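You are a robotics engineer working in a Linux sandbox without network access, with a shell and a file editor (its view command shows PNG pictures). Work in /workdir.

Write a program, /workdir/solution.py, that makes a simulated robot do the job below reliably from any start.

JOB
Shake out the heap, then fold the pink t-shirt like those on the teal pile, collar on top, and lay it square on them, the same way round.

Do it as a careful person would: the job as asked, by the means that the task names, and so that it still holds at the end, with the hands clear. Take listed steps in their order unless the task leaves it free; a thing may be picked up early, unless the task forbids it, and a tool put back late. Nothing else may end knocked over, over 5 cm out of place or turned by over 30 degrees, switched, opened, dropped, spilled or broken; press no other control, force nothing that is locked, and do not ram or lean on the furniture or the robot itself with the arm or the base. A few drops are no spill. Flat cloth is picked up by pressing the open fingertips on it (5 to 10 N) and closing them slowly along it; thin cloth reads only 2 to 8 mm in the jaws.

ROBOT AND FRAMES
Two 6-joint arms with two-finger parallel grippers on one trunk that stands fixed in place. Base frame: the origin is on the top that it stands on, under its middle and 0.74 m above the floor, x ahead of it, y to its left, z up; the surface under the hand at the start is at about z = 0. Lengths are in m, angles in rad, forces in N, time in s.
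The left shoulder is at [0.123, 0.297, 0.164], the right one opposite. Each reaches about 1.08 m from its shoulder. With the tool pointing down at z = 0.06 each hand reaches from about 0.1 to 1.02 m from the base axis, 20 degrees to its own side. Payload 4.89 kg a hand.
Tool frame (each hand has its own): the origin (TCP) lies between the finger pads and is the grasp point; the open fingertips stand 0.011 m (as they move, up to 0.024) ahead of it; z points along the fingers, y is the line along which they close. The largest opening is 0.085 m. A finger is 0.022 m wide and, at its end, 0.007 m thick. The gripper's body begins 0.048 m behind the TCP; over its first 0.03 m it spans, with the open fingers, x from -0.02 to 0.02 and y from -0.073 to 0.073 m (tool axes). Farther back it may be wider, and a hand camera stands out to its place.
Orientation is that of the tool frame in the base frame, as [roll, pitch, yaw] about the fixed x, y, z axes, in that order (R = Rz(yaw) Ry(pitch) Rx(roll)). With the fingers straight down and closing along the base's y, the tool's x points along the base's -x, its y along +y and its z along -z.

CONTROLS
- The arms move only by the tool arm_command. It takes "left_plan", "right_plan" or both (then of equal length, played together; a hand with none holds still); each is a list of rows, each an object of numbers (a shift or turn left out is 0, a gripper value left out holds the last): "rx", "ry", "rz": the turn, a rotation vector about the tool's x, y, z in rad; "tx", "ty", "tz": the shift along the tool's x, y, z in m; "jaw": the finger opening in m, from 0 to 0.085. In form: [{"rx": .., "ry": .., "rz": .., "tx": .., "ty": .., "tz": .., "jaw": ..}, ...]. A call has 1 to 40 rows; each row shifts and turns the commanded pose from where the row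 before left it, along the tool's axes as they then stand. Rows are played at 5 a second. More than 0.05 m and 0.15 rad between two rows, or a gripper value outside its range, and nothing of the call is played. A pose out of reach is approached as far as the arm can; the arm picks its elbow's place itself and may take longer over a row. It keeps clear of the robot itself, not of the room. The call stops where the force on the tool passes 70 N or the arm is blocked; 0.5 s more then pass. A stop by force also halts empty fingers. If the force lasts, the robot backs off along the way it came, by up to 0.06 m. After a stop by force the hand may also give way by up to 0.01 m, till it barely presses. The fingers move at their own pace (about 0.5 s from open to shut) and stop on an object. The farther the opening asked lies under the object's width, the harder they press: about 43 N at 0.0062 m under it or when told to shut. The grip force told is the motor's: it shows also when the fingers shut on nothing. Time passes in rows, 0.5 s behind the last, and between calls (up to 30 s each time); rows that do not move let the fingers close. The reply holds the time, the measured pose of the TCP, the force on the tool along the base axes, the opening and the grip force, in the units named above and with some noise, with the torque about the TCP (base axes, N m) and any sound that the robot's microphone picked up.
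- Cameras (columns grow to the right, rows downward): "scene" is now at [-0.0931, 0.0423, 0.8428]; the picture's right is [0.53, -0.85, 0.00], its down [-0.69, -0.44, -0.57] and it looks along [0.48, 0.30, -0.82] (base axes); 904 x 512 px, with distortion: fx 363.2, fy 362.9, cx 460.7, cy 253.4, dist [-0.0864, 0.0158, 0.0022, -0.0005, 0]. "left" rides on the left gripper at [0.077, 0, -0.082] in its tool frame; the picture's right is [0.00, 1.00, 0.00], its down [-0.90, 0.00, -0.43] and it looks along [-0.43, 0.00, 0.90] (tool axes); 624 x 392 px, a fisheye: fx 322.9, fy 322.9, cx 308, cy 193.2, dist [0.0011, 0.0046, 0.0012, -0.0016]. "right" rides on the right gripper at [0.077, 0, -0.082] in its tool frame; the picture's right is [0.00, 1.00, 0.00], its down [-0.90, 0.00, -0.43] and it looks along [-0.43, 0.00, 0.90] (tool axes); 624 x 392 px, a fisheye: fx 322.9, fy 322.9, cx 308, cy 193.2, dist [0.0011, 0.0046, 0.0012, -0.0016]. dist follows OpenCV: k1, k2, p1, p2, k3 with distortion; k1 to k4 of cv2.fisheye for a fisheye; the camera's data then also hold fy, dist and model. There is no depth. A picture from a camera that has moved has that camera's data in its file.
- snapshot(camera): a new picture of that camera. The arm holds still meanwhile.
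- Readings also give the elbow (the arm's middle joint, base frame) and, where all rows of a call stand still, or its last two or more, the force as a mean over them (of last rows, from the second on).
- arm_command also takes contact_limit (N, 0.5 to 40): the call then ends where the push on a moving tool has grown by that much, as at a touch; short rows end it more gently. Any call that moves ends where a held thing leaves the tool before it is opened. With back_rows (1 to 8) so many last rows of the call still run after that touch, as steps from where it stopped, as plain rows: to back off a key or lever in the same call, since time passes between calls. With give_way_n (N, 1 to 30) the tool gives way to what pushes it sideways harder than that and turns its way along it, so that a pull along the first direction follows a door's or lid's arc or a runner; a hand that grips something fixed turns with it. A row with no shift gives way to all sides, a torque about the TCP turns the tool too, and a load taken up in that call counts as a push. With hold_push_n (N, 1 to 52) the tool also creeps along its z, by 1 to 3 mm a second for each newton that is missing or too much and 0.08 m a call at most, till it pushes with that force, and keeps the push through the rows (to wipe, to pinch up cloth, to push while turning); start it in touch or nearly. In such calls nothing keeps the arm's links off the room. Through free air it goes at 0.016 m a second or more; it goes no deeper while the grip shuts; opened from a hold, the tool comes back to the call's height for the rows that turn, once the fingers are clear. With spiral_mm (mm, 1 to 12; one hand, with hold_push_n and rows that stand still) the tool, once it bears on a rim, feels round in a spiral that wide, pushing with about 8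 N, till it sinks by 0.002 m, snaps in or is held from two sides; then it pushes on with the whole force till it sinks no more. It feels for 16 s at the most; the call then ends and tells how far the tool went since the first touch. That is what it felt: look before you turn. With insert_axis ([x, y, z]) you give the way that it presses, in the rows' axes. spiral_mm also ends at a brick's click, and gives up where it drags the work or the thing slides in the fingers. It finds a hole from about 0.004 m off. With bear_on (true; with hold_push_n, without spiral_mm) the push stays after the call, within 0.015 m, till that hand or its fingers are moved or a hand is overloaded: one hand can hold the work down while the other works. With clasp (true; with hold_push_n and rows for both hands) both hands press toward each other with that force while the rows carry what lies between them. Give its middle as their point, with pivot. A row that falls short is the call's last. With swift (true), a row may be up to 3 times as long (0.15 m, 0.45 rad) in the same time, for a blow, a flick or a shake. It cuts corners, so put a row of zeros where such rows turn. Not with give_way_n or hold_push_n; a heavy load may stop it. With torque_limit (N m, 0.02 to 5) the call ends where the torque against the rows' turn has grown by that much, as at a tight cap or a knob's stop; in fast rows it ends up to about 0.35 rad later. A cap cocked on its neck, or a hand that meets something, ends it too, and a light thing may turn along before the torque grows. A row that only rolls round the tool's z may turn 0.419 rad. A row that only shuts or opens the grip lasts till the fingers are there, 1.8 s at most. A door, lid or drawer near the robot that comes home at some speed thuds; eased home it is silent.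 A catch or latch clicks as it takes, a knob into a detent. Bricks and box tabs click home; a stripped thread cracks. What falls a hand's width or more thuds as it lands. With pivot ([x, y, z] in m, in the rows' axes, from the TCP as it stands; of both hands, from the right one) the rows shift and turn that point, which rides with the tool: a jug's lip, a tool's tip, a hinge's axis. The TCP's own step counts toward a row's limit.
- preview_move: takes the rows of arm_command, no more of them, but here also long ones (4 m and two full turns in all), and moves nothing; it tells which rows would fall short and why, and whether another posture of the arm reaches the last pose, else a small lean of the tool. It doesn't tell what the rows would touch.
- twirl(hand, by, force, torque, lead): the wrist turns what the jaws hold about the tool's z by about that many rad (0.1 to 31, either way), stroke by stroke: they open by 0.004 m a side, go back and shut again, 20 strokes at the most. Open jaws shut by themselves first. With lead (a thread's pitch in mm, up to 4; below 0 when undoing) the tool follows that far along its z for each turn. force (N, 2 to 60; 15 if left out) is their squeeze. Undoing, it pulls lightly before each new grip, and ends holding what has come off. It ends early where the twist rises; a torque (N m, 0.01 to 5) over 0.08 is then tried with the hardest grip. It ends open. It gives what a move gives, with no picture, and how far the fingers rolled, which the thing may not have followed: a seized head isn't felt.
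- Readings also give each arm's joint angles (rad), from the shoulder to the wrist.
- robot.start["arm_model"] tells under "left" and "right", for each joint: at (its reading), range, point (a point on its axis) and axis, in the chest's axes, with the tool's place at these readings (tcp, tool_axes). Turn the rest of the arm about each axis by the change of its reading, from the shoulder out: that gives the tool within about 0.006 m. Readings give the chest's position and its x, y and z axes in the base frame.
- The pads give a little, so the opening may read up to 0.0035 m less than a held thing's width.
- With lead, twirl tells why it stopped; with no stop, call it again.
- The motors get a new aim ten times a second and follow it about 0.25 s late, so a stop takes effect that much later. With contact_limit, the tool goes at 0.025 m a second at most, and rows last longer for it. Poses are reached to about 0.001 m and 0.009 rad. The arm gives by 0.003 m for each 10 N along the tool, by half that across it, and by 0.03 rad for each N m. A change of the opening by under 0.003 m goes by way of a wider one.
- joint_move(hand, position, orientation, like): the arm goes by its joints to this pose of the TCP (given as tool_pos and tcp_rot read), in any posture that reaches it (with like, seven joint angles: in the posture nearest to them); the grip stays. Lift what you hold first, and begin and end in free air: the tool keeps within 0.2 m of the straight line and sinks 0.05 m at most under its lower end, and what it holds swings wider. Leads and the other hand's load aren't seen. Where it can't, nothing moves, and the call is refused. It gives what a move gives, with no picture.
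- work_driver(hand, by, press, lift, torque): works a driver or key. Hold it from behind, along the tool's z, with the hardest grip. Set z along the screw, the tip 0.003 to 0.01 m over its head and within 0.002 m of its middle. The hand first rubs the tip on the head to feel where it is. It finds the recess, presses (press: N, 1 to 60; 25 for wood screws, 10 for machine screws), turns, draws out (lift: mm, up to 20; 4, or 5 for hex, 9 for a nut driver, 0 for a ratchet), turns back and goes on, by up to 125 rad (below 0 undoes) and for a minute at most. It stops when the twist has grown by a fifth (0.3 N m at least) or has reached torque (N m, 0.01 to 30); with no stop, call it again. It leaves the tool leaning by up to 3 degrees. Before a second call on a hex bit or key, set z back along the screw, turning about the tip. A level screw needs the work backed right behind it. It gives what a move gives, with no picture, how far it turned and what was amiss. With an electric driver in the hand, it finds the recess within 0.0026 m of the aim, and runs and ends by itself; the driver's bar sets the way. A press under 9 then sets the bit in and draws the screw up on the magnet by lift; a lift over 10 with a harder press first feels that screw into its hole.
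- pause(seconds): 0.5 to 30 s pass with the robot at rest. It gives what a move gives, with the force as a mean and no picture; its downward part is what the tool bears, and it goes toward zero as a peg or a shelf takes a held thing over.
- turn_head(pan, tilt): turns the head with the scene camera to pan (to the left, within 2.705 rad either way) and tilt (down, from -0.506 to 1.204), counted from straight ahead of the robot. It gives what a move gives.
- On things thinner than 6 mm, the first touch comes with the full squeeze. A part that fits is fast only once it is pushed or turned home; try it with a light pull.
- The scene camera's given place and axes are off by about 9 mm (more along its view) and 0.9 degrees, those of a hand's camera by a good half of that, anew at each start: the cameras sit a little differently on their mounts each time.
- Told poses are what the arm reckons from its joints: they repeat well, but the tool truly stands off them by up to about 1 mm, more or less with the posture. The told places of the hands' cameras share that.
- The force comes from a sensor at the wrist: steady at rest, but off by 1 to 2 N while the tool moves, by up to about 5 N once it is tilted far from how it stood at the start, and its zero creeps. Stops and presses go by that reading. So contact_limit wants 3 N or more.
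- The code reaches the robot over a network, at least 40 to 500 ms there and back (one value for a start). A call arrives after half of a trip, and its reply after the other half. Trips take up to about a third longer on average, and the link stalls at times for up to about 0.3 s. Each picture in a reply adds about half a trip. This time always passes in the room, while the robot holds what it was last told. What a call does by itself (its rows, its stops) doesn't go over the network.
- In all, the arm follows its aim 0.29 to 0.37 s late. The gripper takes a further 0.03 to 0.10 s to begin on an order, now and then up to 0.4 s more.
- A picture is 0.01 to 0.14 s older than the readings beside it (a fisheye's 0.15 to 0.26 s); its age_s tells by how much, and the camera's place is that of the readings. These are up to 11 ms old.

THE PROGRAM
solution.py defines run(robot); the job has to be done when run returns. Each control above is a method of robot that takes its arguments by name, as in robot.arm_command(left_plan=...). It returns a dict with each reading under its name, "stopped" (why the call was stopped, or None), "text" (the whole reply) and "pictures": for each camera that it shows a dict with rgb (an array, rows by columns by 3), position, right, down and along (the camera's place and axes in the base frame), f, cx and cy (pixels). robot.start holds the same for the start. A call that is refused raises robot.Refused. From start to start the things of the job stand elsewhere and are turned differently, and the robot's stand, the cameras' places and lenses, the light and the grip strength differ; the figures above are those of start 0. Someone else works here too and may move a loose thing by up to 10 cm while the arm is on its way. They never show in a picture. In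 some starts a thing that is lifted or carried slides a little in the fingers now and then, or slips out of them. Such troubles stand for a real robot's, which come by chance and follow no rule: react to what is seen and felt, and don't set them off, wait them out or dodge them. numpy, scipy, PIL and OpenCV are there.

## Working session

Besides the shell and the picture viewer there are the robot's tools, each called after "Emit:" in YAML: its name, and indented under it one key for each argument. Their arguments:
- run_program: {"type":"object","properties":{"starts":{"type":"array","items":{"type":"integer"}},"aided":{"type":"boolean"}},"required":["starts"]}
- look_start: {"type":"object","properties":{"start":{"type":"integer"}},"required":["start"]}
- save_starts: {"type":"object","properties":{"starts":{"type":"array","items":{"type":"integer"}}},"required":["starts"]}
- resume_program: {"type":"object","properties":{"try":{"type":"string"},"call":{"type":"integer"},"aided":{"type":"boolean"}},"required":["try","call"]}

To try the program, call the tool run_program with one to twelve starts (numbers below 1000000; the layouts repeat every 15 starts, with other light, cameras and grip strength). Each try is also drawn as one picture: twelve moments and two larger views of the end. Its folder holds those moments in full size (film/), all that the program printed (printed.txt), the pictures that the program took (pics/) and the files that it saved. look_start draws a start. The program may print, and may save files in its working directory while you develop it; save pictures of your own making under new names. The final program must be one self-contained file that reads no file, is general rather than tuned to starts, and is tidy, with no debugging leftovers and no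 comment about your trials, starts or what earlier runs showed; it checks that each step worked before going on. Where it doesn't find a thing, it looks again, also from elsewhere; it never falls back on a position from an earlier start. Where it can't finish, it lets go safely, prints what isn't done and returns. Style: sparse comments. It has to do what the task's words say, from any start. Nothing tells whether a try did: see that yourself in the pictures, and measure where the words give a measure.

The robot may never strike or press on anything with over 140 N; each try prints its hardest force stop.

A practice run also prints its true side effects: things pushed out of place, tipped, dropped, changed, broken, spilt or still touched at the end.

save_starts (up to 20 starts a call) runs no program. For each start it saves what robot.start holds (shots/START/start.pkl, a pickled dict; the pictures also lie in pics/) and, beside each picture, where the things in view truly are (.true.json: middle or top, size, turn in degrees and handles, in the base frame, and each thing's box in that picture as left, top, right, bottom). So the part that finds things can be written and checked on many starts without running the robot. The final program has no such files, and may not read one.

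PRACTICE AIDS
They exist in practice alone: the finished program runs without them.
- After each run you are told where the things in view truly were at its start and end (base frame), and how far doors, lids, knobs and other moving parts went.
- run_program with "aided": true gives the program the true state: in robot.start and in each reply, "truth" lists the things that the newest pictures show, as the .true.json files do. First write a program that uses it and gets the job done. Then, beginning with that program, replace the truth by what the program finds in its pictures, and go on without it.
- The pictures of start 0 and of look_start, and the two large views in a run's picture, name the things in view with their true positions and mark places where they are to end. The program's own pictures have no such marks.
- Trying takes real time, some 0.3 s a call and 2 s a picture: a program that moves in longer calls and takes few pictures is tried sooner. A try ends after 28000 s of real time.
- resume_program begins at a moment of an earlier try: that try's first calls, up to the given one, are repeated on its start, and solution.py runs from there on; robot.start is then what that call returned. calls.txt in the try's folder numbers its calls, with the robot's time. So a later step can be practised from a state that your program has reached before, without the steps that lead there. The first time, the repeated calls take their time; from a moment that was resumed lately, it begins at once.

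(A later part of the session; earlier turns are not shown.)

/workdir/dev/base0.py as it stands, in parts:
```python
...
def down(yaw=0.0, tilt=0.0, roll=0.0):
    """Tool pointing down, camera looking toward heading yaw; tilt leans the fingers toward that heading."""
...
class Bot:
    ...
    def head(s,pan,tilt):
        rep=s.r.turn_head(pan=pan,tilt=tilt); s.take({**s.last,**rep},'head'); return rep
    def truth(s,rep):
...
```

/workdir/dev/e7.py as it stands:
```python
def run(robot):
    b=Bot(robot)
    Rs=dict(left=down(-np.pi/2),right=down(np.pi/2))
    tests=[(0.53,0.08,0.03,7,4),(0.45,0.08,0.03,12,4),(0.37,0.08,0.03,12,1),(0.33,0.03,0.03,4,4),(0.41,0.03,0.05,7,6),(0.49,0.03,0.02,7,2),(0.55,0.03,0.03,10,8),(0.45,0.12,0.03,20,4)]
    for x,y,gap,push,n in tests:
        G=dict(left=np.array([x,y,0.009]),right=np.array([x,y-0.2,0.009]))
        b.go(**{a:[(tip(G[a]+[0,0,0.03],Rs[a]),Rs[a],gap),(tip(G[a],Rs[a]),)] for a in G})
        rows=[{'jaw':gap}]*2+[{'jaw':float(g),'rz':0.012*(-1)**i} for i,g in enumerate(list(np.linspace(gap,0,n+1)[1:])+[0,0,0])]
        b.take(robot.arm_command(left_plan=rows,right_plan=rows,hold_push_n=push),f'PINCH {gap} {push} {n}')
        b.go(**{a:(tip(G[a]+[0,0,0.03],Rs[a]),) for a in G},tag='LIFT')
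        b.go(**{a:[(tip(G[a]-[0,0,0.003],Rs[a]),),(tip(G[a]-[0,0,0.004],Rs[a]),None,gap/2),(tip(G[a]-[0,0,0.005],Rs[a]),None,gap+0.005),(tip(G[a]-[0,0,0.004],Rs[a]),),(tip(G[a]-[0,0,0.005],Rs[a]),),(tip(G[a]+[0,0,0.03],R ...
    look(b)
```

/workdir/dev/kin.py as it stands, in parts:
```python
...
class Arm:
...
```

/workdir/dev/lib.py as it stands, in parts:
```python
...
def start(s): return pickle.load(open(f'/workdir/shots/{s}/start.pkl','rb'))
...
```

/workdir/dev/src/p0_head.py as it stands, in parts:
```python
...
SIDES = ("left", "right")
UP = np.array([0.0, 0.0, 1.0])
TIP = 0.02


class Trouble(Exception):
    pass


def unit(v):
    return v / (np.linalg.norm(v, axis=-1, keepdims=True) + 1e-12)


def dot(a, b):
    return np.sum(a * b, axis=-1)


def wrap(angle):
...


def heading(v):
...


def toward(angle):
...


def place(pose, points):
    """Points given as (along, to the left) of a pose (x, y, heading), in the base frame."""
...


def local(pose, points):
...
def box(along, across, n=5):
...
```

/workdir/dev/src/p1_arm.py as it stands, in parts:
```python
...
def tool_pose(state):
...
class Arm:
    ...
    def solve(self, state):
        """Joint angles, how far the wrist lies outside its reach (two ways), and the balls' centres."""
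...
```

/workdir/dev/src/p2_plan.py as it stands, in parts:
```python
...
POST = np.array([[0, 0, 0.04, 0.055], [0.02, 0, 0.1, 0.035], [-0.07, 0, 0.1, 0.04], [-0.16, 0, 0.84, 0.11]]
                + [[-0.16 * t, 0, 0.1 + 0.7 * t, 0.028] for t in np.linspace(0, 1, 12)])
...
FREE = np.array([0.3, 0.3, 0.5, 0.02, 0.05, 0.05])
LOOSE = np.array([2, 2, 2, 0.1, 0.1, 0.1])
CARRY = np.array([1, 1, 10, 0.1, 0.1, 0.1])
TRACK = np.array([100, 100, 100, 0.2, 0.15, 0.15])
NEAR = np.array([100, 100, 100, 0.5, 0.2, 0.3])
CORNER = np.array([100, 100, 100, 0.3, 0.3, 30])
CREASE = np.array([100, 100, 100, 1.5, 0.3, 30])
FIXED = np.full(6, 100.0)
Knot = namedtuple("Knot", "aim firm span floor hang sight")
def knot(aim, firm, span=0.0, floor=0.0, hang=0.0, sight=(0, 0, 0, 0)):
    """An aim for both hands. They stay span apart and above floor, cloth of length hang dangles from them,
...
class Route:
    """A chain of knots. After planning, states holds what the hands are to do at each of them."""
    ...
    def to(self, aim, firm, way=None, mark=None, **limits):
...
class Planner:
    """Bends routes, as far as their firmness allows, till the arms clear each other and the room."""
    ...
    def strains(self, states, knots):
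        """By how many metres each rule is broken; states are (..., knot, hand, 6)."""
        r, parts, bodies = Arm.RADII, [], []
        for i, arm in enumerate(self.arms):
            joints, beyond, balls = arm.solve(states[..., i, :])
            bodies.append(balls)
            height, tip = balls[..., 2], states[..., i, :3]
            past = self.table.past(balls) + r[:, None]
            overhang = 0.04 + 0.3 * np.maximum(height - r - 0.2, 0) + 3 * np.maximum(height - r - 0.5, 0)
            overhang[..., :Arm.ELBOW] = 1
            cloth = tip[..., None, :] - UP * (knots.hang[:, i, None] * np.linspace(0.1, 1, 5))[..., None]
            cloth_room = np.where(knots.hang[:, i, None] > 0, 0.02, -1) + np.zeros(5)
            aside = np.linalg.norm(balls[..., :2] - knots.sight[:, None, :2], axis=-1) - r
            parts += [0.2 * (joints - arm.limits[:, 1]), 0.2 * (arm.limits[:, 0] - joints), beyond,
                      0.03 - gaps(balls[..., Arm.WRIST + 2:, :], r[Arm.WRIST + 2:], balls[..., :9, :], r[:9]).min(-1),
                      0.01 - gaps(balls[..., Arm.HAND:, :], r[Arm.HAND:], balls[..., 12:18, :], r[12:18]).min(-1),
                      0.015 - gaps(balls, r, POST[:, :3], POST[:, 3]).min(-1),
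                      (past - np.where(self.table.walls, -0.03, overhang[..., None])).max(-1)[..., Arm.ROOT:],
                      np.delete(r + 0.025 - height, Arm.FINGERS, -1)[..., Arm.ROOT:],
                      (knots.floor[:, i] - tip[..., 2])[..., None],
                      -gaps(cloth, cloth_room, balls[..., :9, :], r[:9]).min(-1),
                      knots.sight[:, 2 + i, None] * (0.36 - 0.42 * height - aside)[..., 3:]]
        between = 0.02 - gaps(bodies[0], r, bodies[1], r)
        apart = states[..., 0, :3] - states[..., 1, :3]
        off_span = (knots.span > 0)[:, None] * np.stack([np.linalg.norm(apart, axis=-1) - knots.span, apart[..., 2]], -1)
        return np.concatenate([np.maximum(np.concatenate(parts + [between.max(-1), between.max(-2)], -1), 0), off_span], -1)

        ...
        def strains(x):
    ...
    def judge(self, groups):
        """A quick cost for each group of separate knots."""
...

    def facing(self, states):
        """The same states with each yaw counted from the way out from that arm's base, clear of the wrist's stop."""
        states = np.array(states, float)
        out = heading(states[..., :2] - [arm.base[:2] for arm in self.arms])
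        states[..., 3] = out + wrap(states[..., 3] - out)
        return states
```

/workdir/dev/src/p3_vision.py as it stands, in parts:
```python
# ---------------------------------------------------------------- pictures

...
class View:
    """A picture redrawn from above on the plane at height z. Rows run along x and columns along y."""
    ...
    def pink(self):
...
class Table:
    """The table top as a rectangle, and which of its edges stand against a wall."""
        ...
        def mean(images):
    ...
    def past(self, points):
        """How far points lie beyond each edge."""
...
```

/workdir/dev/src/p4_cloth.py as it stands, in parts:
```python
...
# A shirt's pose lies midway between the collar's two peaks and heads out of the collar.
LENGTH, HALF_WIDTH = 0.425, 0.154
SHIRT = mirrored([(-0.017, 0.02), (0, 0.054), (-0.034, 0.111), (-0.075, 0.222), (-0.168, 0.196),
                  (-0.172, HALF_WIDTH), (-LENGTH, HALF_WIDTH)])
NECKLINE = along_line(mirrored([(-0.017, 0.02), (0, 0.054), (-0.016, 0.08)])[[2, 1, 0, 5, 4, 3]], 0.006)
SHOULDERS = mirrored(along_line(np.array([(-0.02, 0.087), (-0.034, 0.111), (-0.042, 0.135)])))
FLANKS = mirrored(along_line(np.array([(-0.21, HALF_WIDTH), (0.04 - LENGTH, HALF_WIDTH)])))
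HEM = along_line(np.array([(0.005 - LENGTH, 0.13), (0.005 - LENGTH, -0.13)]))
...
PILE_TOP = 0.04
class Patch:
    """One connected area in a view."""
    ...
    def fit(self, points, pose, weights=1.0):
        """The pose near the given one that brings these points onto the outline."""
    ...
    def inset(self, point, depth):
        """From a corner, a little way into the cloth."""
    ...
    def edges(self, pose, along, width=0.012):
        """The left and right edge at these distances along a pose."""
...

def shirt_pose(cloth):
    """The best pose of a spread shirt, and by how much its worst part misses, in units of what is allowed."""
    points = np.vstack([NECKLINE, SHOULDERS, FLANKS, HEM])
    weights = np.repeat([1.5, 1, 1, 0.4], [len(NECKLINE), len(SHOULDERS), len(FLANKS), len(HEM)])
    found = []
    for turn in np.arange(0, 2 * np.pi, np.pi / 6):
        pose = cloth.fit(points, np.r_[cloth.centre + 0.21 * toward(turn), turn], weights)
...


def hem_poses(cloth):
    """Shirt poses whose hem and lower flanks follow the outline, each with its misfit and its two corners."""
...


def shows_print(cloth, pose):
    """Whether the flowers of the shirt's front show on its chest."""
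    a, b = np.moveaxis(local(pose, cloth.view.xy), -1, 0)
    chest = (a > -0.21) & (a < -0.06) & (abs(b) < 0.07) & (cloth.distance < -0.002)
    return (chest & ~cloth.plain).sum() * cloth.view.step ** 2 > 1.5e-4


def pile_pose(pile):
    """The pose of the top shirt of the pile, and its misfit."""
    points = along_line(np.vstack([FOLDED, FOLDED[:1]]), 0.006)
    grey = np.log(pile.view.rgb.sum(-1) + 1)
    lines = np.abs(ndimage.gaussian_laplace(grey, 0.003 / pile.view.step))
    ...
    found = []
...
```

View /tmp/a.png

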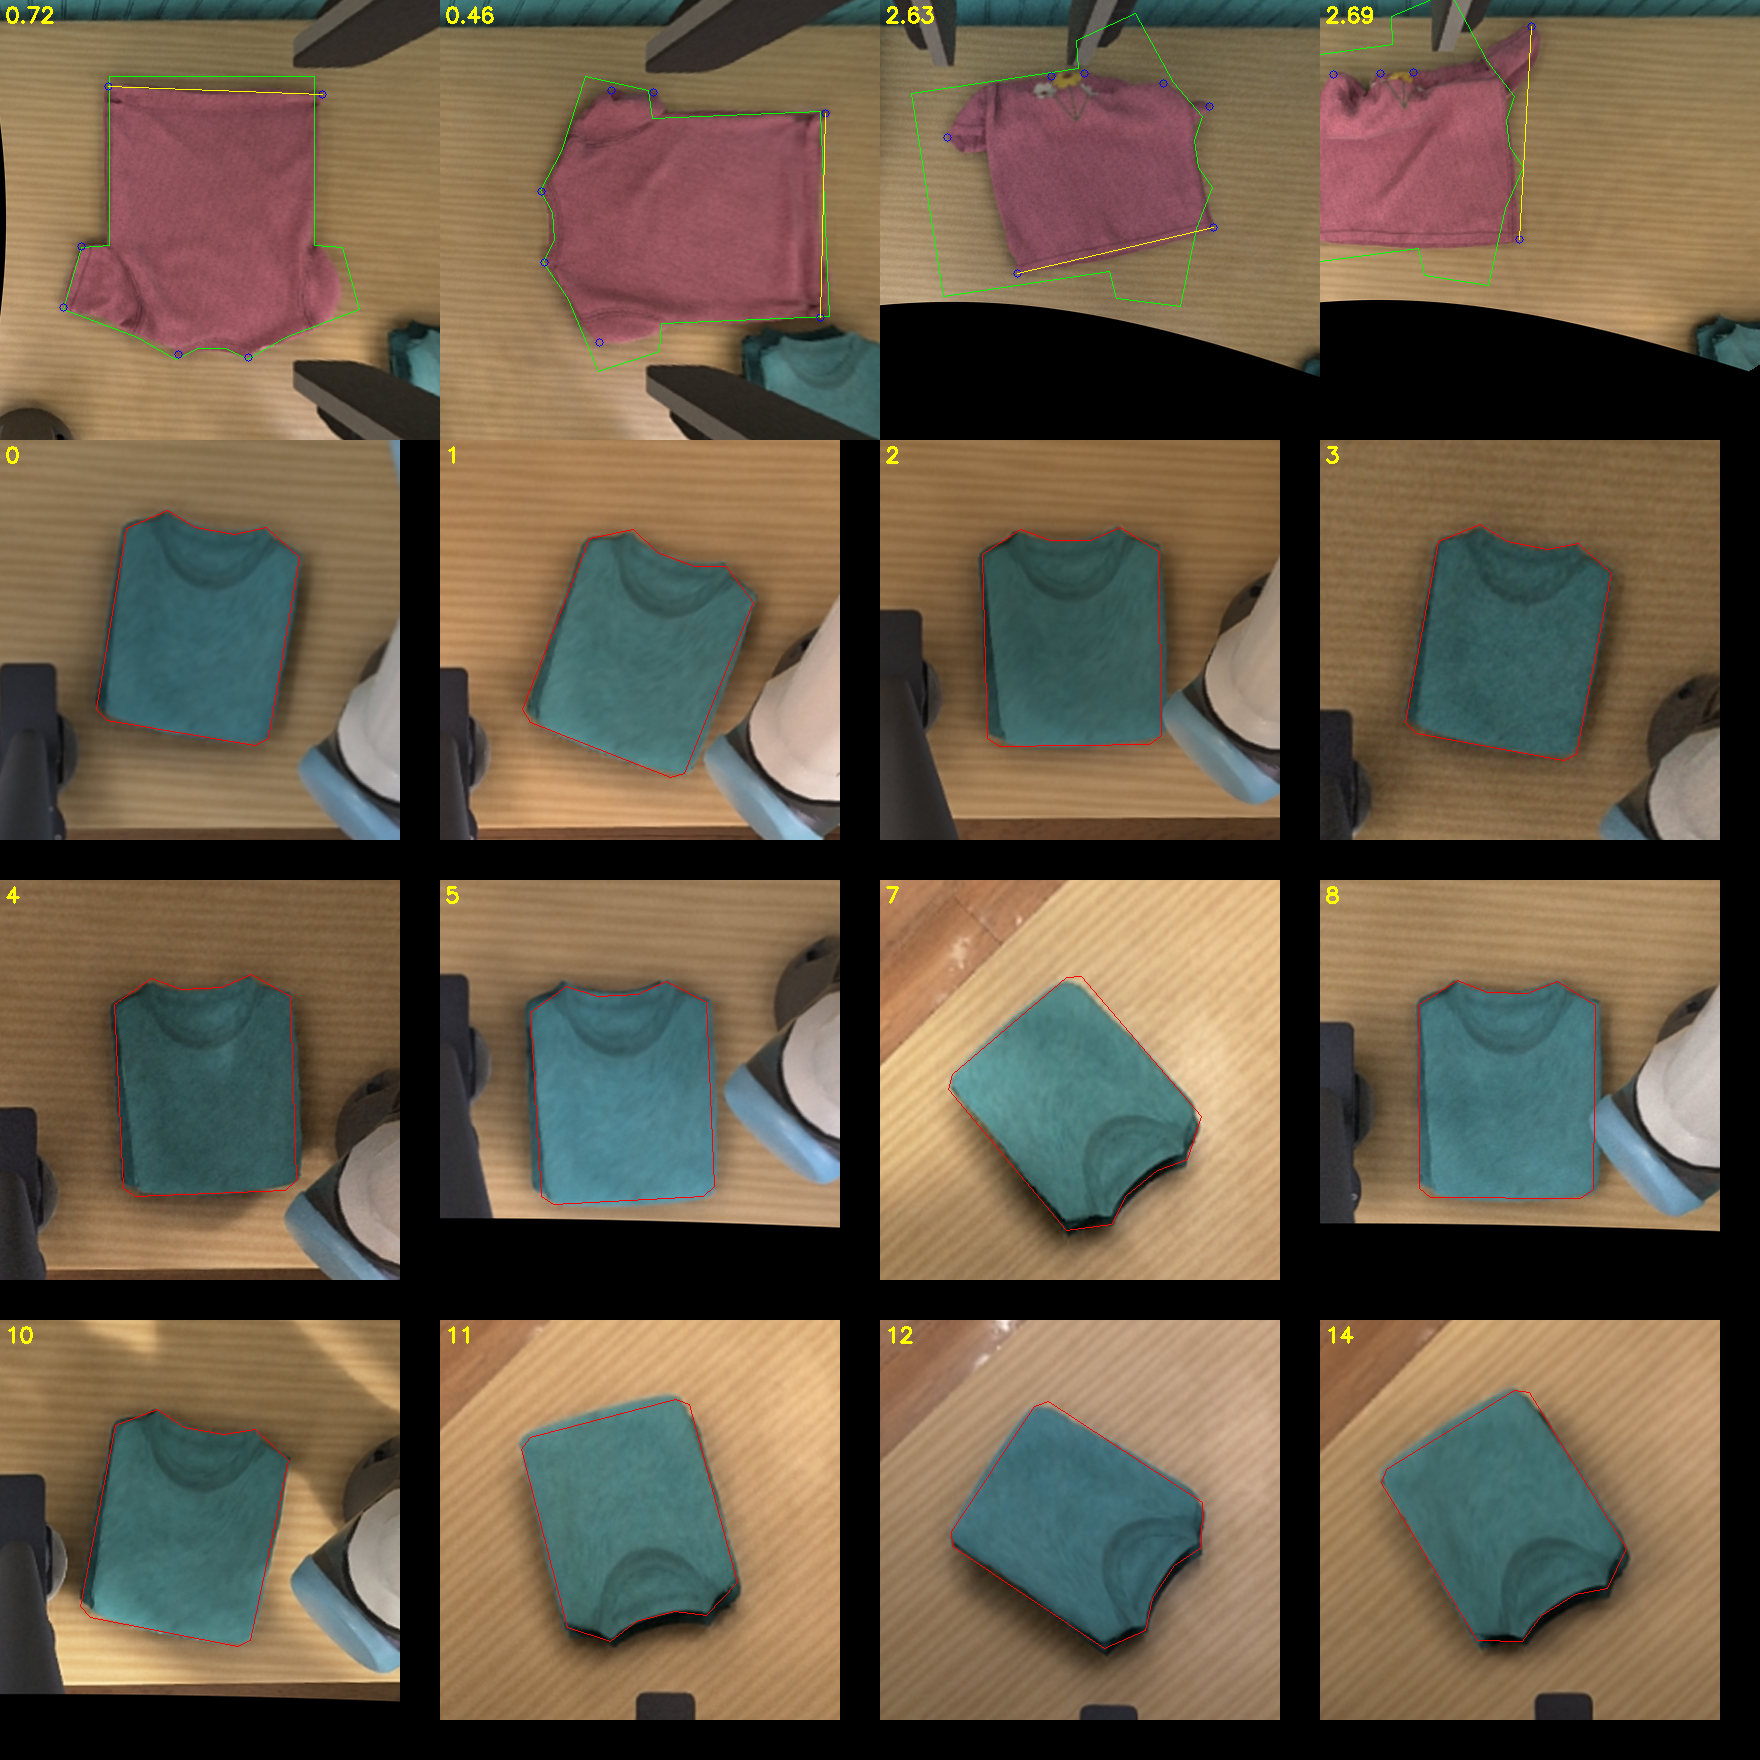

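```bash
cd /workdir/dev; python3 - <<'E'
s=open('src/p2_plan.py').read()
a=s.index("    def facing(")
s=s[:a].rstrip()+"\n\n\n"
s=s.replace("""    and sight is (x, y, left, right): the arms so marked keep out of the view down onto that point.\"\"\"""","""    and sight is (x, y, left, right): the radius round a point that each arm is to leave in view from above.\"\"\"""")
s=s.replace("knots.sight[:, 2 + i, None] * (0.36 - 0.42 * height - aside)[..., 3:]]","0.1 * (sight > 0) * (sight * (1.1 - height / 0.7) - aside)[..., 3:]]")
s=s.replace("            aside = ","            sight = knots.sight[:, 2 + i, None]\n            aside = ")
open('src/p2_plan.py','w').write(s)
s=open('src/p4_cloth.py').read()
a=s.index("def shirt_pose("); b=s.index("def hem_poses(")
s=s[:a]+'''def shirt_pose(cloth, folded=()):
    """The best pose of a spread shirt with these sides (1 left, -1 right) folded under, and by how much its
    worst part misses, in units of what is allowed."""
    low, high = (side * (FOLD_LINE + 0.006 if side in folded else 1) for side in (-1, 1))
    shape, shoulders, flanks, hem = (np.clip(part, [-1, low], [1, high]) for part in (SHIRT, SHOULDERS, FLANKS, HEM))
    points = np.vstack([NECKLINE, shoulders, flanks, hem])
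    weights = np.repeat([1.5, 1, 1, 0.4], [len(NECKLINE), len(shoulders), len(flanks), len(hem)])
    weights[np.isin(points[:, 1], (low, high))] = 0.3
    found = []
    for turn in np.arange(0, 2 * np.pi, np.pi / 6):
        pose = np.r_[cloth.centre + 0.21 * toward(turn), turn]
        pose = cloth.fit(points, np.r_[place(pose, [0, -flanks[:, 1].mean()]), turn], weights)
        stray = max(-cv2.pointPolygonTest(shape.astype(np.float32), p, True) for p in local(pose, cloth.outline[::4]))
        found.append((max(cloth.misfit(NECKLINE, pose) / 0.007, cloth.misfit(shoulders, pose) / 0.014,
                          cloth.misfit(flanks, pose) / (0.018 if folded else 0.011), cloth.misfit(hem, pose) / 0.03,
                          stray / 0.035), pose))
    return min(found, key=lambda f: f[0])[::-1]


'''+s[b:]
a=s.index("def shows_print("); b=s.index("def pile_pose(")
s=s[:a]+'''def shows_print(cloth, pose):
    """Whether the flowers of the shirt's front show on its chest."""
    view = cloth.view
    a, b = np.moveaxis(local(pose, view.xy), -1, 0)
    chest = (a > -0.21) & (a < -0.06) & (abs(b) < 0.07) & (cloth.distance < 0.012) & ~cloth.plain
    wood = (cloth.distance > 0.02) & (cloth.distance < 0.06) & view.seen
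    strange = (view.saturation < 0.5 * np.median(view.saturation[wood])) | (cloth.distance < -0.002)
    return (chest & strange).sum() * view.step ** 2 > 1.5e-4


'''+s[b:]
s=s.replace("LENGTH, HALF_WIDTH = 0.425, 0.154","LENGTH, HALF_WIDTH = 0.425, 0.154\nFOLD_LINE, HALF_LINE = 0.085, 0.216")
open('src/p4_cloth.py','w').write(s)
E
cat > src/p5_hands.py <<'E'
# ---------------------------------------------------------------- moving

class Hands:
    """The robot with its latest readings."""

    def __init__(self, robot):
        self.robot, self.reading = robot, dict(robot.start)
        self.arms = [Arm(robot.start["arm_model"][side], np.array(robot.start["chest position"])) for side in SIDES]
        self.bases = np.array([arm.base[:2] for arm in self.arms])

    def call(self, control, **arguments):
        try:
            reply = getattr(self.robot, control)(**arguments)
        except self.robot.Refused as refusal:
            raise Trouble(f"{control} was refused: {refusal}")
        self.reading.update(reply)
        return reply

    def unwound(self, states):
        """The same states, each yaw on the turn that the wrist's last joint would be on."""
        states = np.array(states, float)
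        for i, arm in enumerate(self.arms):
            joints = arm.solve(states[i])[0]
            near = arm.side * (joints[5] - joints[0])
            states[i, 3] = near + wrap(states[i, 3] - near)
        return states

    @property
    def state(self):
        states = []
        for side in SIDES:
            axes = Rotation.from_euler("xyz", self.reading[side + "_tcp_rot"]).as_matrix()
            angles = Rotation.from_matrix(axes * [-1, 1, -1]).as_euler("ZYX") * [1, -1, 1]
            states.append(np.r_[self.reading[side + "_tool_pos"] + TIP * axes[:, 2], angles])
        return self.unwound(states)

    @property
    def openings(self):
        return np.array([self.reading[side + "_finger_gap"] for side in SIDES])

    @property
    def holding(self):
        return (self.openings > 0.0008) & (self.openings < 0.016)

    def balls(self):
        found = [POST]
        for arm, state, opening in zip(self.arms, self.state, self.openings):
            tcp, axes = tool_pose(state)
            found.append(np.delete(np.c_[arm.solve(state)[2], Arm.RADII], Arm.FINGERS, 0))
            found += [np.r_[tcp + axes @ [0, y * (opening / 2 + 0.005), z], 0.013]
                      for y in (-1, 1) for z in (0.006, -0.004, -0.014, -0.026)]
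        return np.vstack(found)

    def picture(self, camera):
        return self.call("snapshot", camera=camera)["pictures"][camera]

    def rows(self, states):
        tcp, axes = tool_pose(np.array([self.state, *states]))
        back = np.swapaxes(axes[:-1], -1, -2)
        shifts = (back @ np.diff(tcp, axis=0)[..., None])[..., 0]
        turns = Rotation.from_matrix((back @ axes[1:]).reshape(-1, 3, 3)).as_rotvec().reshape(-1, 2, 3)
        return [[dict(zip(("tx", "ty", "tz", "rx", "ry", "rz"), map(float, row))) for row in rows]
                for rows in np.swapaxes(np.dstack([shifts, turns]), 0, 1)]

    def within_reach(self, states):
        left, right = self.rows(states[np.unique(np.linspace(1, len(states) - 1, 40).round().astype(int))])
        try:
            return "short" not in self.robot.preview_move(left_plan=left, right_plan=right)["text"]
        except self.robot.Refused:
            return True

    def move(self, states, jaws=(None, None), step=0.04, **options):
        """Goes through these states; returns True if it ended early at a touch that was asked for."""
        last, fine = self.state, []
        for state in states:
            turn = abs(state - last)[:, 3:].sum(1).max()
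            count = int(max((np.linalg.norm((state - last)[:, :3], axis=1).max() + TIP * turn) / step, turn / 0.14)) + 1
            fine += [last + (state - last) * (k + 1) / count for k in range(count)]
            last = state
        for k in range(0, len(fine), 40):
            plans = self.rows(fine[k:k + 40])
            for plan, jaw in zip(plans, jaws):
                if jaw is not None:
                    plan[0]["jaw"] = jaw
            reply = self.call("arm_command", left_plan=plans[0], right_plan=plans[1], **options)
            if reply["stopped"] and "contact_limit" in options:
                return True
            if reply["stopped"] or np.linalg.norm((self.state - fine[k:k + 40][-1])[:, :3], axis=1).max() > 0.02:
                raise Trouble(f"a move ended early: {reply['stopped'] or 'out of reach'}")
        return False

    def command(self, used, rows, **options):
        return self.call("arm_command", **{side + "_plan": rows for side, u in zip(SIDES, used) if u}, **options)

    def open(self, used, opening):
        self.command(used, [{"jaw": opening}])

    def pinch(self, used, opening, push):
        """Presses the open fingertips on the cloth and closes them along it."""
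        closing = [{"jaw": opening * share, "rz": 0.012 * (-1) ** k} for k, share in enumerate((0.75, 0.5, 0.25, 0, 0, 0))]
        self.command(used, [{"jaw": opening}] * 2 + closing, hold_push_n=push)


E
cat > src/p6_job.py <<'E'
# ---------------------------------------------------------------- the job

BOTH = np.array([True, True])
FLIPS = np.pi * np.array([(0, 0), (0, 1), (1, 0), (1, 1)])
TOUCH, HOVER = 0.012, 0.13
HEM_SPAN = 2 * HALF_WIDTH - 0.04


def line_of(points):
    """The heading from the left hand's point to the right hand's, counted so that the arms don't cross on the way."""
    return wrap(heading(points[1, :2] - points[0, :2]) + np.pi / 2) - np.pi / 2


def moved(aim, shift=(0, 0), z=None):
    aim = aim.copy()
    aim[:, :2] += shift
    aim[:, 2] = aim[:, 2] if z is None else z
    return aim


def firmness(used, firm):
    return np.where(np.array(used)[:, None], firm, FREE)


class Job:
    def __init__(self, robot):
        self.hands = Hands(robot)
        self.table = self.planner = self.pile = self.spots = self.spot = None
        self.shirt_at = None
        self.laid = None
        self.folded = []
        self.failures = 0

    # -- looking

    def panorama(self, pans=(2.0, 1.0, 0.0, -1.0, -2.0)):
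        pictures = []
        for pan in pans:
            self.hands.call("turn_head", pan=pan, tilt=1.1)
            pictures.append(self.hands.picture("scene"))
        return pictures

    def survey(self):
        pictures = self.panorama()
        self.table = Table([View(p, self.hands.balls(), (0, 0), 1.2, 0.008, 0) for p in pictures])
        self.planner = Planner(self.hands.arms, self.table)
        self.shirt_at = self.glimpse(pictures + [self.hands.robot.start["pictures"][side] for side in SIDES], View.pink)
        self.find_pile(self.glimpse(pictures, View.teal))

    def glimpse(self, pictures, colour):
        """Roughly where the largest patch of a colour lies on the table."""
        views = [View(p, self.hands.balls(), (0.1, 0), 1.0, 0.008, 0.03) for p in pictures]
        on_table = self.table.past(views[0].xy).max(-1) < (0.05 if colour is View.pink else -0.04)
        patches = [Patch.find(view, colour(view) & on_table, 0.002) for view in views]
        return max((p for p in patches if p), key=lambda p: p.area).centre if any(patches) else None

    def search_points(self):
        points = place(self.table.pose, box(*(self.table.extent + [0.2, -0.2]), 3))
        return sorted(points, key=lambda p: np.linalg.norm(p - [0.4, 0]))

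    def resting(self):
        """Places for an idle hand: where it is, or drawn in toward its base."""
        now = self.hands.state
        now[:, 2], now[:, 4:] = np.maximum(now[:, 2], 0.25), 0
        swings = np.array([-0.5, 0.3, 1.0, 1.6])[:, None] * [1, -1]
        return [now] + [self.hands.unwound(np.c_[self.hands.bases + 0.34 * toward(s), [0.4, 0.4], s, np.zeros((2, 2))])
                        for s in swings]

    def look(self, target, radius, height, z, turn=0.0):
        """A view of a place from straight above, by whichever hand gets there more easily."""
        rests, options = self.resting(), []
        for i, base in enumerate(self.hands.bases):
            used, out = np.arange(2) == i, heading(target - base)
            firm, sight = firmness(used, np.array([4, 4, 4, 0.3, 1.5, 1.5])), (*target, *(radius * ~used))
            for yaw, slant in [(out + turn + k * np.pi / 3, 0) for k in range(-2, 3)] + [(out, 0.35)]:
                eye = np.array([0, 0, 0, yaw, slant - 0.25, 0])
                axes = tool_pose(eye)[1]
                eye[:3] = np.r_[target - height * np.tan(slant) * toward(yaw), height] + axes @ [-0.077, 0, 0.082 + TIP]
                for rest in rests:
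                    aim = self.hands.unwound(np.where(used[:, None], eye, rest))
                    extra = 0.004 * ((aim - rests[0]) ** 2 @ [10, 10, 10, 1, 0, 0]).sum() + 0.3 * slant
                    options.append((extra, i, knot(aim, firm, floor=0.2, sight=sight)))
        costs = self.planner.judge([[k] for _, _, k in options]) + [extra for extra, _, _ in options]

        def routes():
            for _, i, k in (options[n] for n in np.argsort(costs)[:16]):
                yield i, Route(self.hands.state).to(k.aim, k.firm, way=FREE, floor=HOVER, sight=k.sight)

        i, route = self.choose(routes(), "look from above", wanted=1)
        self.hands.move(route.states[1:], jaws=np.where(np.arange(2) == i, 0.085, None), step=0.045)
        return View(self.hands.picture(SIDES[i]), self.hands.balls(), target, radius + 0.14, z=z)

    def find(self, name, guess, colour, radius, height, z, **areas):
        """The whole outline of a thing; where it isn't seen whole, looks again, also from elsewhere."""
        targets, best, tries = [] if guess is None else [guess], None, 0
        others = iter(self.search_points())
        while tries < 3:
            target = targets.pop() if targets else next(others, None)
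            if target is None:
                break
            try:
                view = self.look(target, radius, height, z, 0.5 * tries)
            except Trouble:
                continue
            patch = Patch.find(view, colour(view) & (self.table.past(view.xy).max(-1) < (0.08 if colour is View.pink else 0)), **areas)
            if patch:
                if patch.cut < 0.03 and np.linalg.norm(patch.centre - target) < 0.5 * radius:
                    return patch
                best, tries = min(best or patch, patch, key=lambda p: p.cut), tries + 1
                targets.append(patch.centre)
        if not best:
            raise Trouble(f"the {name} wasn't found")
        return best

    def find_pile(self, guess):
        self.pile = pile_pose(self.find("pile", guess, View.teal, 0.16, 0.5, PILE_TOP, least=0.015, most=0.08))[0]

    def find_shirt(self):
        cloth = self.find("shirt", self.shirt_at, View.pink, 0.26, 0.6, 0.006)
        self.shirt_at = cloth.centre
        return cloth

    def still_there(self, cloth, used):
        """From just above it: whether the cloth lies as it was seen."""
        for side, state in itertools.compress(zip(SIDES, self.hands.state), used):
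            view = View(self.hands.picture(side), self.hands.balls(), state, 0.1, 0.003)
            outside = cloth.outside(view.xy)
            wood = view.seen & (abs(view.hue - 36) < 14) & (view.saturation > 0.2) & (view.value > 0.2)
            if (wood & (outside < -0.022)).sum() + (view.pink() & (outside > 0.05)).sum() > 0.06 * view.seen.sum():
                return False
        return True

    # -- room to work

    def off_pile(self, points):
        return (abs(local(self.pile, points) + [0.108, 0]) - [0.115, 0.095]).max(-1)

    def crowding(self, points):
        """How far the worst of these points on the table intrudes on an edge, the pile or the robot."""
        feet = np.vstack([self.hands.bases, [0, 0]])
        robot = 0.13 - np.linalg.norm(points[..., None, :] - feet, axis=-1).min(-1)
        return np.maximum(np.max([self.table.past(points).max(-1) + 0.025, 0.025 - self.off_pile(points), robot], 0), 0).max(-1)

    def roomy(self, shape, each):
        """For every heading, the few best poses for a shape on the table, each with a cost."""
        centres = place(self.table.pose, box(*self.table.extent, 40))
        awkward = ((np.linalg.norm(centres[:, None] - self.hands.bases, axis=-1) - 0.5) ** 2).sum(1)
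        for turn in self.table.pose[2] + np.arange(0, 2 * np.pi, np.pi / 8):
            points = place(np.array([0, 0, turn]), shape)
            origins = centres - points.mean(0)
            costs = (15 * self.crowding(origins[:, None] + points)) ** 2
            order = costs + awkward + 0.3 * (centres[:, 0] < 0.15)
            for _ in range(each):
                k = order.argmin()
                order[np.linalg.norm(centres - centres[k], axis=1) < 0.06] = np.inf
                yield costs[k], np.r_[origins[k], turn]

    def grip(self, points, z, closing, flips=None):
        """Both hands upright at two points, closing along a heading, their cameras on the given or easier side."""
        aim = np.c_[points, z + np.zeros(2), closing + np.pi / 2 + np.zeros(2), np.zeros((2, 2))]
        aim[:, 3] += np.pi * (np.cos(aim[:, 3] - heading(points - self.hands.bases)) < 0) if flips is None else flips
        return self.hands.unwound(aim)

    def side_points(self, pose, side):
        return place(pose, [(-0.05, side * FOLD_LINE), (0.055 - LENGTH, side * (FOLD_LINE - 0.012))])

    def folding_costs(self, poses):
        sides = [[knot(self.grip(self.side_points(pose, side)[::order], TOUCH, pose[2] + np.pi / 2), CREASE)]
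                 for pose in poses for side in (1, -1) for order in (1, -1)]
        left = 0.07 if np.cos(self.pile[2]) > 0 else -0.07
        halves = []
        for pose in poses:
            points = place(pose, [(-HALF_LINE, left), (-HALF_LINE, -left)])
            aim = self.grip(points, TOUCH, pose[2])
            aim[:, 3] = heading(points[::-1] - points)
            halves.append([knot(aim, CREASE), knot(moved(aim, 0.2 * toward(pose[2]), 0.28), TRACK)])
        return self.planner.judge(sides).reshape(-1, 2, 2).min(2).sum(1) + self.planner.judge(halves)

    def find_spots(self):
        """Poses in which the spread shirt has room and can be folded."""
        spots = sorted(self.roomy(np.vstack([SHIRT, box((-LENGTH, -0.03), (-0.15, 0.15))]), 3), key=lambda s: s[0])[:30]
        costs = self.folding_costs([pose for _, pose in spots]) + [cost for cost, _ in spots]
        self.spots = [(costs[k], spots[k][1]) for k in np.argsort(costs) if costs[k] < costs.min() + 1.0]

    # -- routes

    def choose(self, routes, purpose, wanted=2):
        """The cheapest of the first few routes that can be planned, with what came along with it."""
        found = []
        for note, route in routes:
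            if self.planner.plan(route).cost < np.inf and self.hands.within_reach(route.states):
                found.append((note, route))
                if len(found) == wanted:
                    break
        if not found:
            raise Trouble(f"the arms have no way to {purpose}")
        return min(found, key=lambda f: f[1].cost)

    def follow(self, route, start, end, used=(False, False), **options):
        """Plays the part of a route between two marks and checks that the used hands still hold the cloth."""
        touched = self.hands.move(route.states[route.marks.get(start, 0) + 1:route.marks[end] + 1], **options)
        if not self.hands.holding[np.array(used)].all():
            raise Trouble("the cloth slipped out of the fingers")
        return touched

    def onward(self, route, used, aim, firm, way=None, **limits):
        """Extends a route for the used hands; an idle one stays out of the way."""
        route.to(np.where(used[:, None], aim, route.end), firmness(used, firm), firmness(used, firm if way is None else way),
                 floor=np.where(used, 0, 0.2), **limits)

    def approach(self, aim, used, firm):
        rest = self.resting()[0]
        hover = np.where(used[:, None], moved(aim, z=np.maximum(aim[:, 2] + 0.08, HOVER)), rest)
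        route = Route(self.hands.state).to(hover, firmness(used, NEAR), FREE, "hover", floor=HOVER - 0.005)
        self.onward(route, used, moved(aim, z=aim[:, 2] + 0.03), firm, NEAR)
        self.onward(route, used, aim, firm, mark="pinch")
        return route

    def take(self, route, used, cloth, opening):
        self.follow(route, None, "hover", jaws=np.where(used, opening, 0.03), step=0.045)
        if not self.still_there(cloth, used):
            raise Moved("the shirt was moved")
        self.follow(route, "hover", "pinch", step=0.03)
        self.hands.pinch(used, opening, 7)
        empty = used & ~self.hands.holding
        if empty.any():
            self.hands.open(empty, opening + 0.015)
            self.hands.pinch(empty, opening + 0.015, 10)
        if (used & ~self.hands.holding).any():
            raise Trouble("the fingers caught no cloth")

    def swing(self, route, used, points, z, hang, mark=None):
        """Carries what hangs from the hands to new points, turning the hands along with the line between them."""
        first = route.end
        if not used.all():
            aim = moved(first, points - first[:, :2], z)
            aim[:, 3] += wrap(heading(points - self.hands.bases) - heading(first[:, :2] - self.hands.bases))
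            return self.onward(route, used, aim, TRACK, CARRY, hang=hang * used, mark=mark)
        turn, spans = line_of(points) - line_of(first), [np.linalg.norm(p[0, :2] - p[1, :2]) for p in (first, points)]
        count = int(abs(turn) / 0.35) + 1
        for share in np.arange(1, count + 1) / count:
            span = np.interp(share, (0, 1), spans)
            aim = first.copy()
            aim[:, :2] = (first[:, :2] + share * (points - first[:, :2])).mean(0) + np.outer((-span / 2, span / 2), toward(line_of(first) + share * turn))
            aim[:, 2] += min(2 * share, 1) * (z - first[:, 2])
            aim[:, 3] += share * turn
            aim[:, 4:] *= 1 - share
            gained = np.linalg.norm(route.end[0, :2] - route.end[1, :2]) - span
            route.to(aim, TRACK if share == 1 else CARRY, CARRY, mark, span=span + max(gained, 0) * (share < 1), hang=hang)

    # -- spreading

    def lay_points(self, lay, span):
        """Where the hands end up; a lay is (x, y, heading of the drag, side that the left hand is on)."""
        return place(lay, [(0, lay[3] * span / 2), (0, -lay[3] * span / 2)])

    def rank_lays(self, lays, used, span, depth, swap=False):
        """Lays (cost, lay), with the cost of the arms' poses at their start and end added."""
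        groups = []
        for _, lay in lays:
            points = self.lay_points(lay, span)
            aim = np.where(used[:, None], self.grip(points, 0.02, lay[2] + np.pi / 2), self.resting()[0])
            top = np.where(used[:, None], moved(aim, -depth * toward(lay[2]), depth + 0.04), aim)
            groups.append([knot(aim, firmness(used, NEAR)), knot(top, firmness(used, TRACK), hang=depth * used)])
            if swap:
                groups[-1].append(knot(self.grip(points[::-1], TOUCH, lay[2] + np.pi / 2), CORNER))
        costs = self.planner.judge(groups) + [cost for cost, _ in lays]
        return [(costs[k], lays[k][1]) for k in np.argsort(costs)]

    def free_lays(self, used, span, depth, swap=False):
        shape = box((-depth, 0.02), (-span / 2 - 0.04, span / 2 + 0.04))
        lays = [(cost / 3, np.r_[pose, side]) for cost, pose in self.roomy(shape, 2) for side in (1, -1)[:used.sum()]]
        return self.rank_lays(sorted(lays, key=lambda l: l[0])[:48], used, span, depth, swap)

    def lay_down(self, route, used, lay, span, depth):
        """Extends a route from the top of a lay: the cloth trails onto the table behind the hands."""
        top, ahead = route.end, toward(lay[2])
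        self.onward(route, used, moved(top, (depth - 0.05) * ahead, 0.06), TRACK)
        self.onward(route, used, moved(top, depth * ahead, 0.018), NEAR, mark="down")
        self.onward(route, used, moved(top, (depth + 0.015) * ahead, HOVER + 0.02), LOOSE, mark="away")

    def lifting(self, aim, used, cloth, lay, span, depth):
        """A whole route: pinch, lift, carry to the start of a lay, stretch there and lay down."""
        route = self.approach(aim, used, CORNER)
        inward = unit(cloth.centre - aim[used, :2].mean(0))
        self.onward(route, used, moved(aim, 0.01 * inward, aim[:, 2] + 0.05), NEAR)
        self.onward(route, used, moved(aim, 0.07 * inward, 0.25), CARRY, mark="lifted",
                    span=np.linalg.norm(aim[0, :2] - aim[1, :2]) * used.all())
        self.to_top(route, used, lay, min(span, np.linalg.norm(aim[0, :2] - aim[1, :2])) * used.all(), depth)
        if used.all():
            self.to_top(route, used, lay, span, depth, "stretched")
        self.lay_down(route, used, lay, span, depth)
        return route

    def to_top(self, route, used, lay, span, depth, mark="top"):
        self.swing(route, used, self.lay_points(lay, span) - depth * toward(lay[2]), depth + 0.04, depth, mark)

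    def stretch(self, longest):
        """Draws the hands apart till the cloth between them is taut, and eases off a little."""
        now = self.hands.state
        line = now[1, :2] - now[0, :2]
        spread = np.outer((-0.5, 0.5), unit(line))
        route = Route(now).to(moved(now, spread * max(longest - np.linalg.norm(line), 0.01)), LOOSE * [9, 9, 9, 3, 3, 3], mark="wide")
        self.planner.plan(route)
        if route.cost < np.inf and self.follow(route, None, "wide", BOTH, contact_limit=3.0, step=0.01):
            self.hands.move([moved(self.hands.state, -0.014 * spread)])
        now = self.hands.state
        return np.linalg.norm(now[1, :2] - now[0, :2])

    def shake(self, used, ahead):
        now = self.hands.state
        for size in (1.0, 0.5):
            jolts = [(0.05, 0.03), (-0.05, -0.05)] * 2 + [(0, 0)]
            states = [np.where(used[:, None], moved(now, size * a * ahead, now[:, 2] + size * z), now) for a, z in jolts]
            knots = Knot(*map(np.array, zip(*[knot(state, FIXED) for state in states])))
            if self.planner.strains(knots.aim, knots).max() < 0.02:
                left, right = self.hands.rows(np.repeat(states, 2, axis=0))
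                self.hands.call("arm_command", left_plan=left, right_plan=right, swift=True)
                return

    def put_down(self, used, lays, span, depth):
        def routes():
            for _, lay in lays[:10]:
                route = Route(self.hands.state)
                self.to_top(route, used, lay, span, depth)
                self.lay_down(route, used, lay, span, depth)
                yield lay, route

        lay, route = self.choose(routes(), "lay the shirt down", wanted=1)
        self.follow(route, None, "down", used)
        self.hands.open(used, 0.03)
        self.follow(route, "down", "away")
        self.laid, self.shirt_at = lay, place(lay, [-depth / 2, 0])

    def touch_height(self, points):
        return TOUCH + PILE_TOP * (self.off_pile(points) < 0.025)

    def near_lays(self, lays, points, span):
        """Lays in order of their cost with the turn from the line through these points added."""
        return sorted(((cost + 0.03 * (line_of(self.lay_points(lay, span)) - line_of(points)) ** 2, lay) for cost, lay in lays),
                      key=lambda l: l[0])

    def lift_two(self, cloth, points, span, depth, lays_for, exact=False):
        """Takes the cloth by two points, shakes it out between the hands and lays it down."""
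        picks = [(order, self.grip(points[::order], self.touch_height(points[::order]), heading(points[1] - points[0]), flips))
                 for order in (1, -1) for flips in FLIPS]
        costs = self.planner.judge([[knot(aim, CORNER)] for _, aim in picks])
        lays = {order: self.near_lays(lays_for(order), points[::order], span) for order in (1, -1)}
        options = sorted(((cost + more + 0.004 * (abs(aim[:, 3] - heading(aim[:, :2] - self.hands.bases)) ** 2).sum() + 0.05 * rank, order, aim, lay)
                          for cost, (order, aim) in zip(costs, picks) if cost < 0.6
                          for rank, (more, lay) in enumerate(lays[order][:4])), key=lambda o: o[0])
        (order, lay), route = self.choose((((order, lay), self.lifting(aim, BOTH, cloth, lay, span, depth))
                                           for _, order, aim, lay in options[:14]), "lift the shirt with both hands")
        self.take(route, BOTH, cloth, 0.035)
        self.follow(route, "pinch", "top", BOTH)
        span = self.stretch(span + 0.04 if exact else 0.5)
        self.shake(BOTH, toward(lay[2]))
        others = lays[order] if exact else self.near_lays(self.free_lays(BOTH, span, depth), self.hands.state, span)
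        self.put_down(BOTH, [(0, lay)] * exact + others, span, depth)

    def lift_one(self, cloth, point):
        """Takes the cloth by one point, shakes it out and lays it down lengthwise."""
        points, depth, options = np.array([point, point]), 0.48, []
        for used in np.eye(2, dtype=bool):
            aims = [np.where(used[:, None], self.grip(points, self.touch_height(points), heading(point - cloth.centre) + np.pi / 2, flips),
                             self.resting()[0]) for flips in FLIPS[::3]]
            costs = self.planner.judge([[knot(aim, firmness(used, CORNER))] for aim in aims])
            if costs.min() < 0.6:
                lays = self.free_lays(used, 0, depth)[:4]
                options += [(cost + more, used, aim, lay) for cost, aim in zip(costs, aims) for more, lay in lays]
        (used, lay), route = self.choose((((used, lay), self.lifting(aim, used, cloth, lay, 0, depth))
                                          for _, used, aim, lay in sorted(options, key=lambda o: o[0])), "lift the shirt")
        self.take(route, used, cloth, 0.035)
        self.follow(route, "pinch", "top", used)
        self.shake(used, toward(lay[2]))
        self.put_down(used, [(0, lay)], 0, depth)

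    def lift_hem(self, cloth, pose, corners):
        """Takes the shirt by its hem and lays it front up where it can be folded, or on the way there."""
        points = np.array([cloth.inset(corner, 0.02) for corner in corners])
        front = 1 if shows_print(cloth, pose) else -1

        def final(order):
            lays = [(cost, np.r_[place(spot, [0.015 - LENGTH, 0]), spot[2] + np.pi, -front * order]) for cost, spot in self.spots]
            return [l for l in self.rank_lays(lays, BOTH, HEM_SPAN, LENGTH) if l[0] < self.spots[0][0] + 2]

        try:
            self.lift_two(cloth, points, HEM_SPAN, LENGTH, final, exact=True)
        except NoWay:
            lays = self.free_lays(BOTH, HEM_SPAN, LENGTH, swap=True)
            self.lift_two(cloth, points, HEM_SPAN, LENGTH, lambda order: lays, exact=True)

    def spread(self, cloth, pose, misfit):
        """One step toward a flat shirt: by the hem where that shows, else by the cloth's far corners."""
        corners, shares = cloth.corners()
        if misfit < 1.6:
            ends = place(pose, [(-LENGTH, HALF_WIDTH + 0.02), (-LENGTH, -HALF_WIDTH - 0.02)])
            return self.lift_hem(cloth, pose, [cloth.outline[np.linalg.norm(cloth.outline - end, axis=1).argmin()] for end in ends])
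        trailing = np.zeros(len(corners)) if self.laid is None else -local(self.laid, corners)[:, 0]
        for off, pose, ends in hem_poses(cloth):
            if off < (0.018 if self.laid is not None and np.cos(pose[2] - self.laid[2]) > 0.6 else 0.011):
                return self.lift_hem(cloth, pose, ends)
        pairs = sorted(itertools.combinations(range(len(corners)), 2), reverse=True,
                       key=lambda p: np.linalg.norm(corners[p[0]] - corners[p[1]]) + trailing[list(p)].max() - 0.2 * shares[list(p)].sum())
        depth = 0.018 + 0.008 * (self.failures % 3)
        lays = self.free_lays(BOTH, 0.42, 0.38)
        for pair in pairs[:2]:
            try:
                return self.lift_two(cloth, np.array([cloth.inset(corners[k], depth) for k in pair]), 0.42, 0.38, lambda order: lays)
            except NoWay:
                pass
        for k in np.argsort(shares - trailing)[:3]:
            try:
                return self.lift_one(cloth, cloth.inset(corners[k], depth))
            except NoWay:
                pass
        raise Trouble("the shirt is out of reach")

    # -- folding

    def creasing(self, points, closing):
        """The ways to pinch a fold line at two points, easiest first."""
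        aims = [self.grip(points[::order], TOUCH, closing, flips) for order in (1, -1) for flips in FLIPS]
        costs = self.planner.judge([[knot(aim, CREASE)] for aim in aims])
        costs += [0.004 * ((aim[:, 3] - heading(aim[:, :2] - self.hands.bases)) ** 2).sum() for aim in aims]
        return [aims[k] for k in np.argsort(costs) if costs[k] < 1.5]

    def set_down(self, route, aim, out, z):
        """Extends a route: brings a held fold down to aim, then strokes it flat outward."""
        route.to(moved(aim, -0.06 * out, z + 0.04), TRACK).to(moved(aim, z=z), NEAR * [1, 1, 1, 2, 1, 3], mark="down")
        route.to(moved(aim, 0.03 * out, z + 0.004), NEAR).to(moved(aim, 0.04 * out, z + HOVER), LOOSE, mark="away")

    def let_go(self, route):
        self.hands.open(BOTH, 0.022)
        self.follow(route, "down", "away", step=0.02)

    def fold_side(self, cloth, pose, side):
        """Lifts the fold line till the side hangs free, then lowers it outward so that the side goes under."""
        out = side * toward(pose[2] + np.pi / 2)

        def routes():
            for aim in self.creasing(self.side_points(pose, side), heading(out)):
                route = self.approach(aim, BOTH, CREASE).to(moved(aim, -0.01 * out, 0.05), NEAR)
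                route.to(moved(aim, -0.15 * out, 0.165), TRACK, mark="top")
                self.set_down(route, moved(aim, -0.012 * out), out, 0.02)
                yield None, route

        route = self.choose(routes(), "fold a side")[1]
        self.take(route, BOTH, cloth, 0.045)
        self.folded.append(side)
        self.follow(route, "pinch", "down", BOTH, step=0.03)
        self.let_go(route)

    def stack(self, cloth, pose):
        """Lifts the strip by its middle, so that it hangs doubled, and trails it onto the pile."""
        (left,), (right,) = cloth.edges(pose, -HALF_LINE)
        across = np.array([left - 0.018, right + 0.018])
        points, ahead = place(pose, np.c_[[-HALF_LINE] * 2, across]), toward(pose[2])
        span, back = across[0] - across[1], -toward(self.pile[2])

        def routes():
            for aim in self.creasing(points, pose[2]):
                side = np.sign(local(pose, aim[0, :2])[1] - across.mean())
                ends = place(self.pile, [(-0.194, side * span / 2), (-0.194, -side * span / 2)])
                route = self.approach(aim, BOTH, CREASE).to(moved(aim, 0.01 * ahead, 0.05), NEAR)
                route.to(moved(aim, 0.17 * ahead, 0.22), TRACK).to(moved(aim, 0.17 * ahead, 0.30), CARRY, span=span)
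                self.swing(route, BOTH, ends - 0.25 * back, 0.29, 0.22, "top")
                end = moved(route.end, 0.25 * back)
                route.to(moved(end, -0.19 * back, 0.235), TRACK, hang=0.17)
                self.set_down(route, end, back, PILE_TOP + 0.028)
                yield None, route

        route = self.choose(routes(), "carry the shirt to the pile", wanted=4)[1]
        self.take(route, BOTH, cloth, 0.05)
        self.folded, self.laid = [], None
        self.follow(route, "pinch", "top", BOTH, step=0.03)
        self.follow(route, "top", "down", BOTH, step=0.025)
        self.shirt_at = place(self.pile, [-0.11, 0])
        self.let_go(route)

    def neat(self):
        cloth = self.find("shirt", self.shirt_at, View.pink, 0.16, 0.5, PILE_TOP + 0.015)
        return True

    # -- all together

    def recover(self):
        """Lowers what the hands still hold, lets go and lifts them clear."""
        used = self.hands.holding
        if (self.hands.state[used, 2] > 0.2).any():
            span = np.linalg.norm(np.diff(self.hands.state[:, :2], axis=0)) * used.all()
            try:
                return self.put_down(used, self.free_lays(used, span, 0.4), span, 0.4)
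            except Trouble:
                pass
        self.hands.open(BOTH, 0.03)
        now = self.hands.state
        route = self.planner.plan(Route(now).to(moved(now, z=np.maximum(now[:, 2], HOVER + 0.03)), LOOSE))
        self.hands.move(route.states[1:])

    def step(self):
        """Looks at the shirt and does what is next; returns True once it lies neatly on the pile."""
        cloth = self.find_shirt()
        pose, misfit = shirt_pose(cloth, self.folded)
        if self.folded and misfit > 1.5:
            self.folded, self.laid = [], None
            pose, misfit = shirt_pose(cloth)
        if len(self.folded) == 2:
            self.stack(cloth, pose)
            return self.neat()
        if self.folded:
            self.fold_side(cloth, pose, -self.folded[0])
        elif misfit < 1 and shows_print(cloth, pose) and self.folding_costs([pose])[0] < self.spots[0][0] + 1.5:
            self.fold_side(cloth, pose, 1)
        else:
            self.spread(cloth, pose, misfit)
        return False

    def work(self):
        self.survey()
        self.find_spots()
        for _ in range(STEPS):
            try:
                if self.step():
                    return
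            except Trouble as trouble:
                print("Trying again:", trouble)
                self.failures += 1
                self.recover()
        raise Trouble("the shirt doesn't lie neatly folded on the pile")


def run(robot):
    try:
        Job(robot).work()
        print("The shirt lies folded on the pile.")
    except Trouble as trouble:
        print("Not done:", trouble)
E
python3 - <<'E'
s=open('/workdir/dev/src/p0_head.py').read()
s=s.replace('''class Trouble(Exception):
    pass
''','''class Trouble(Exception):
    """A step didn't work."""


class NoWay(Trouble):
    """No route was found; nothing has moved."""


class Moved(Trouble):
    """A thing no longer lies where it was seen."""
''').replace("TIP = 0.02\n","TIP = 0.02\nSTEPS = 14\n")
open('/workdir/dev/src/p0_head.py','w').write(s)
s=open('/workdir/dev/src/p6_job.py').read()
s=s.replace('raise Trouble(f"the arms have no way','raise NoWay(f"the arms have no way')
open('/workdir/dev/src/p6_job.py','w').write(s)
E
```

```text
(no output)
```

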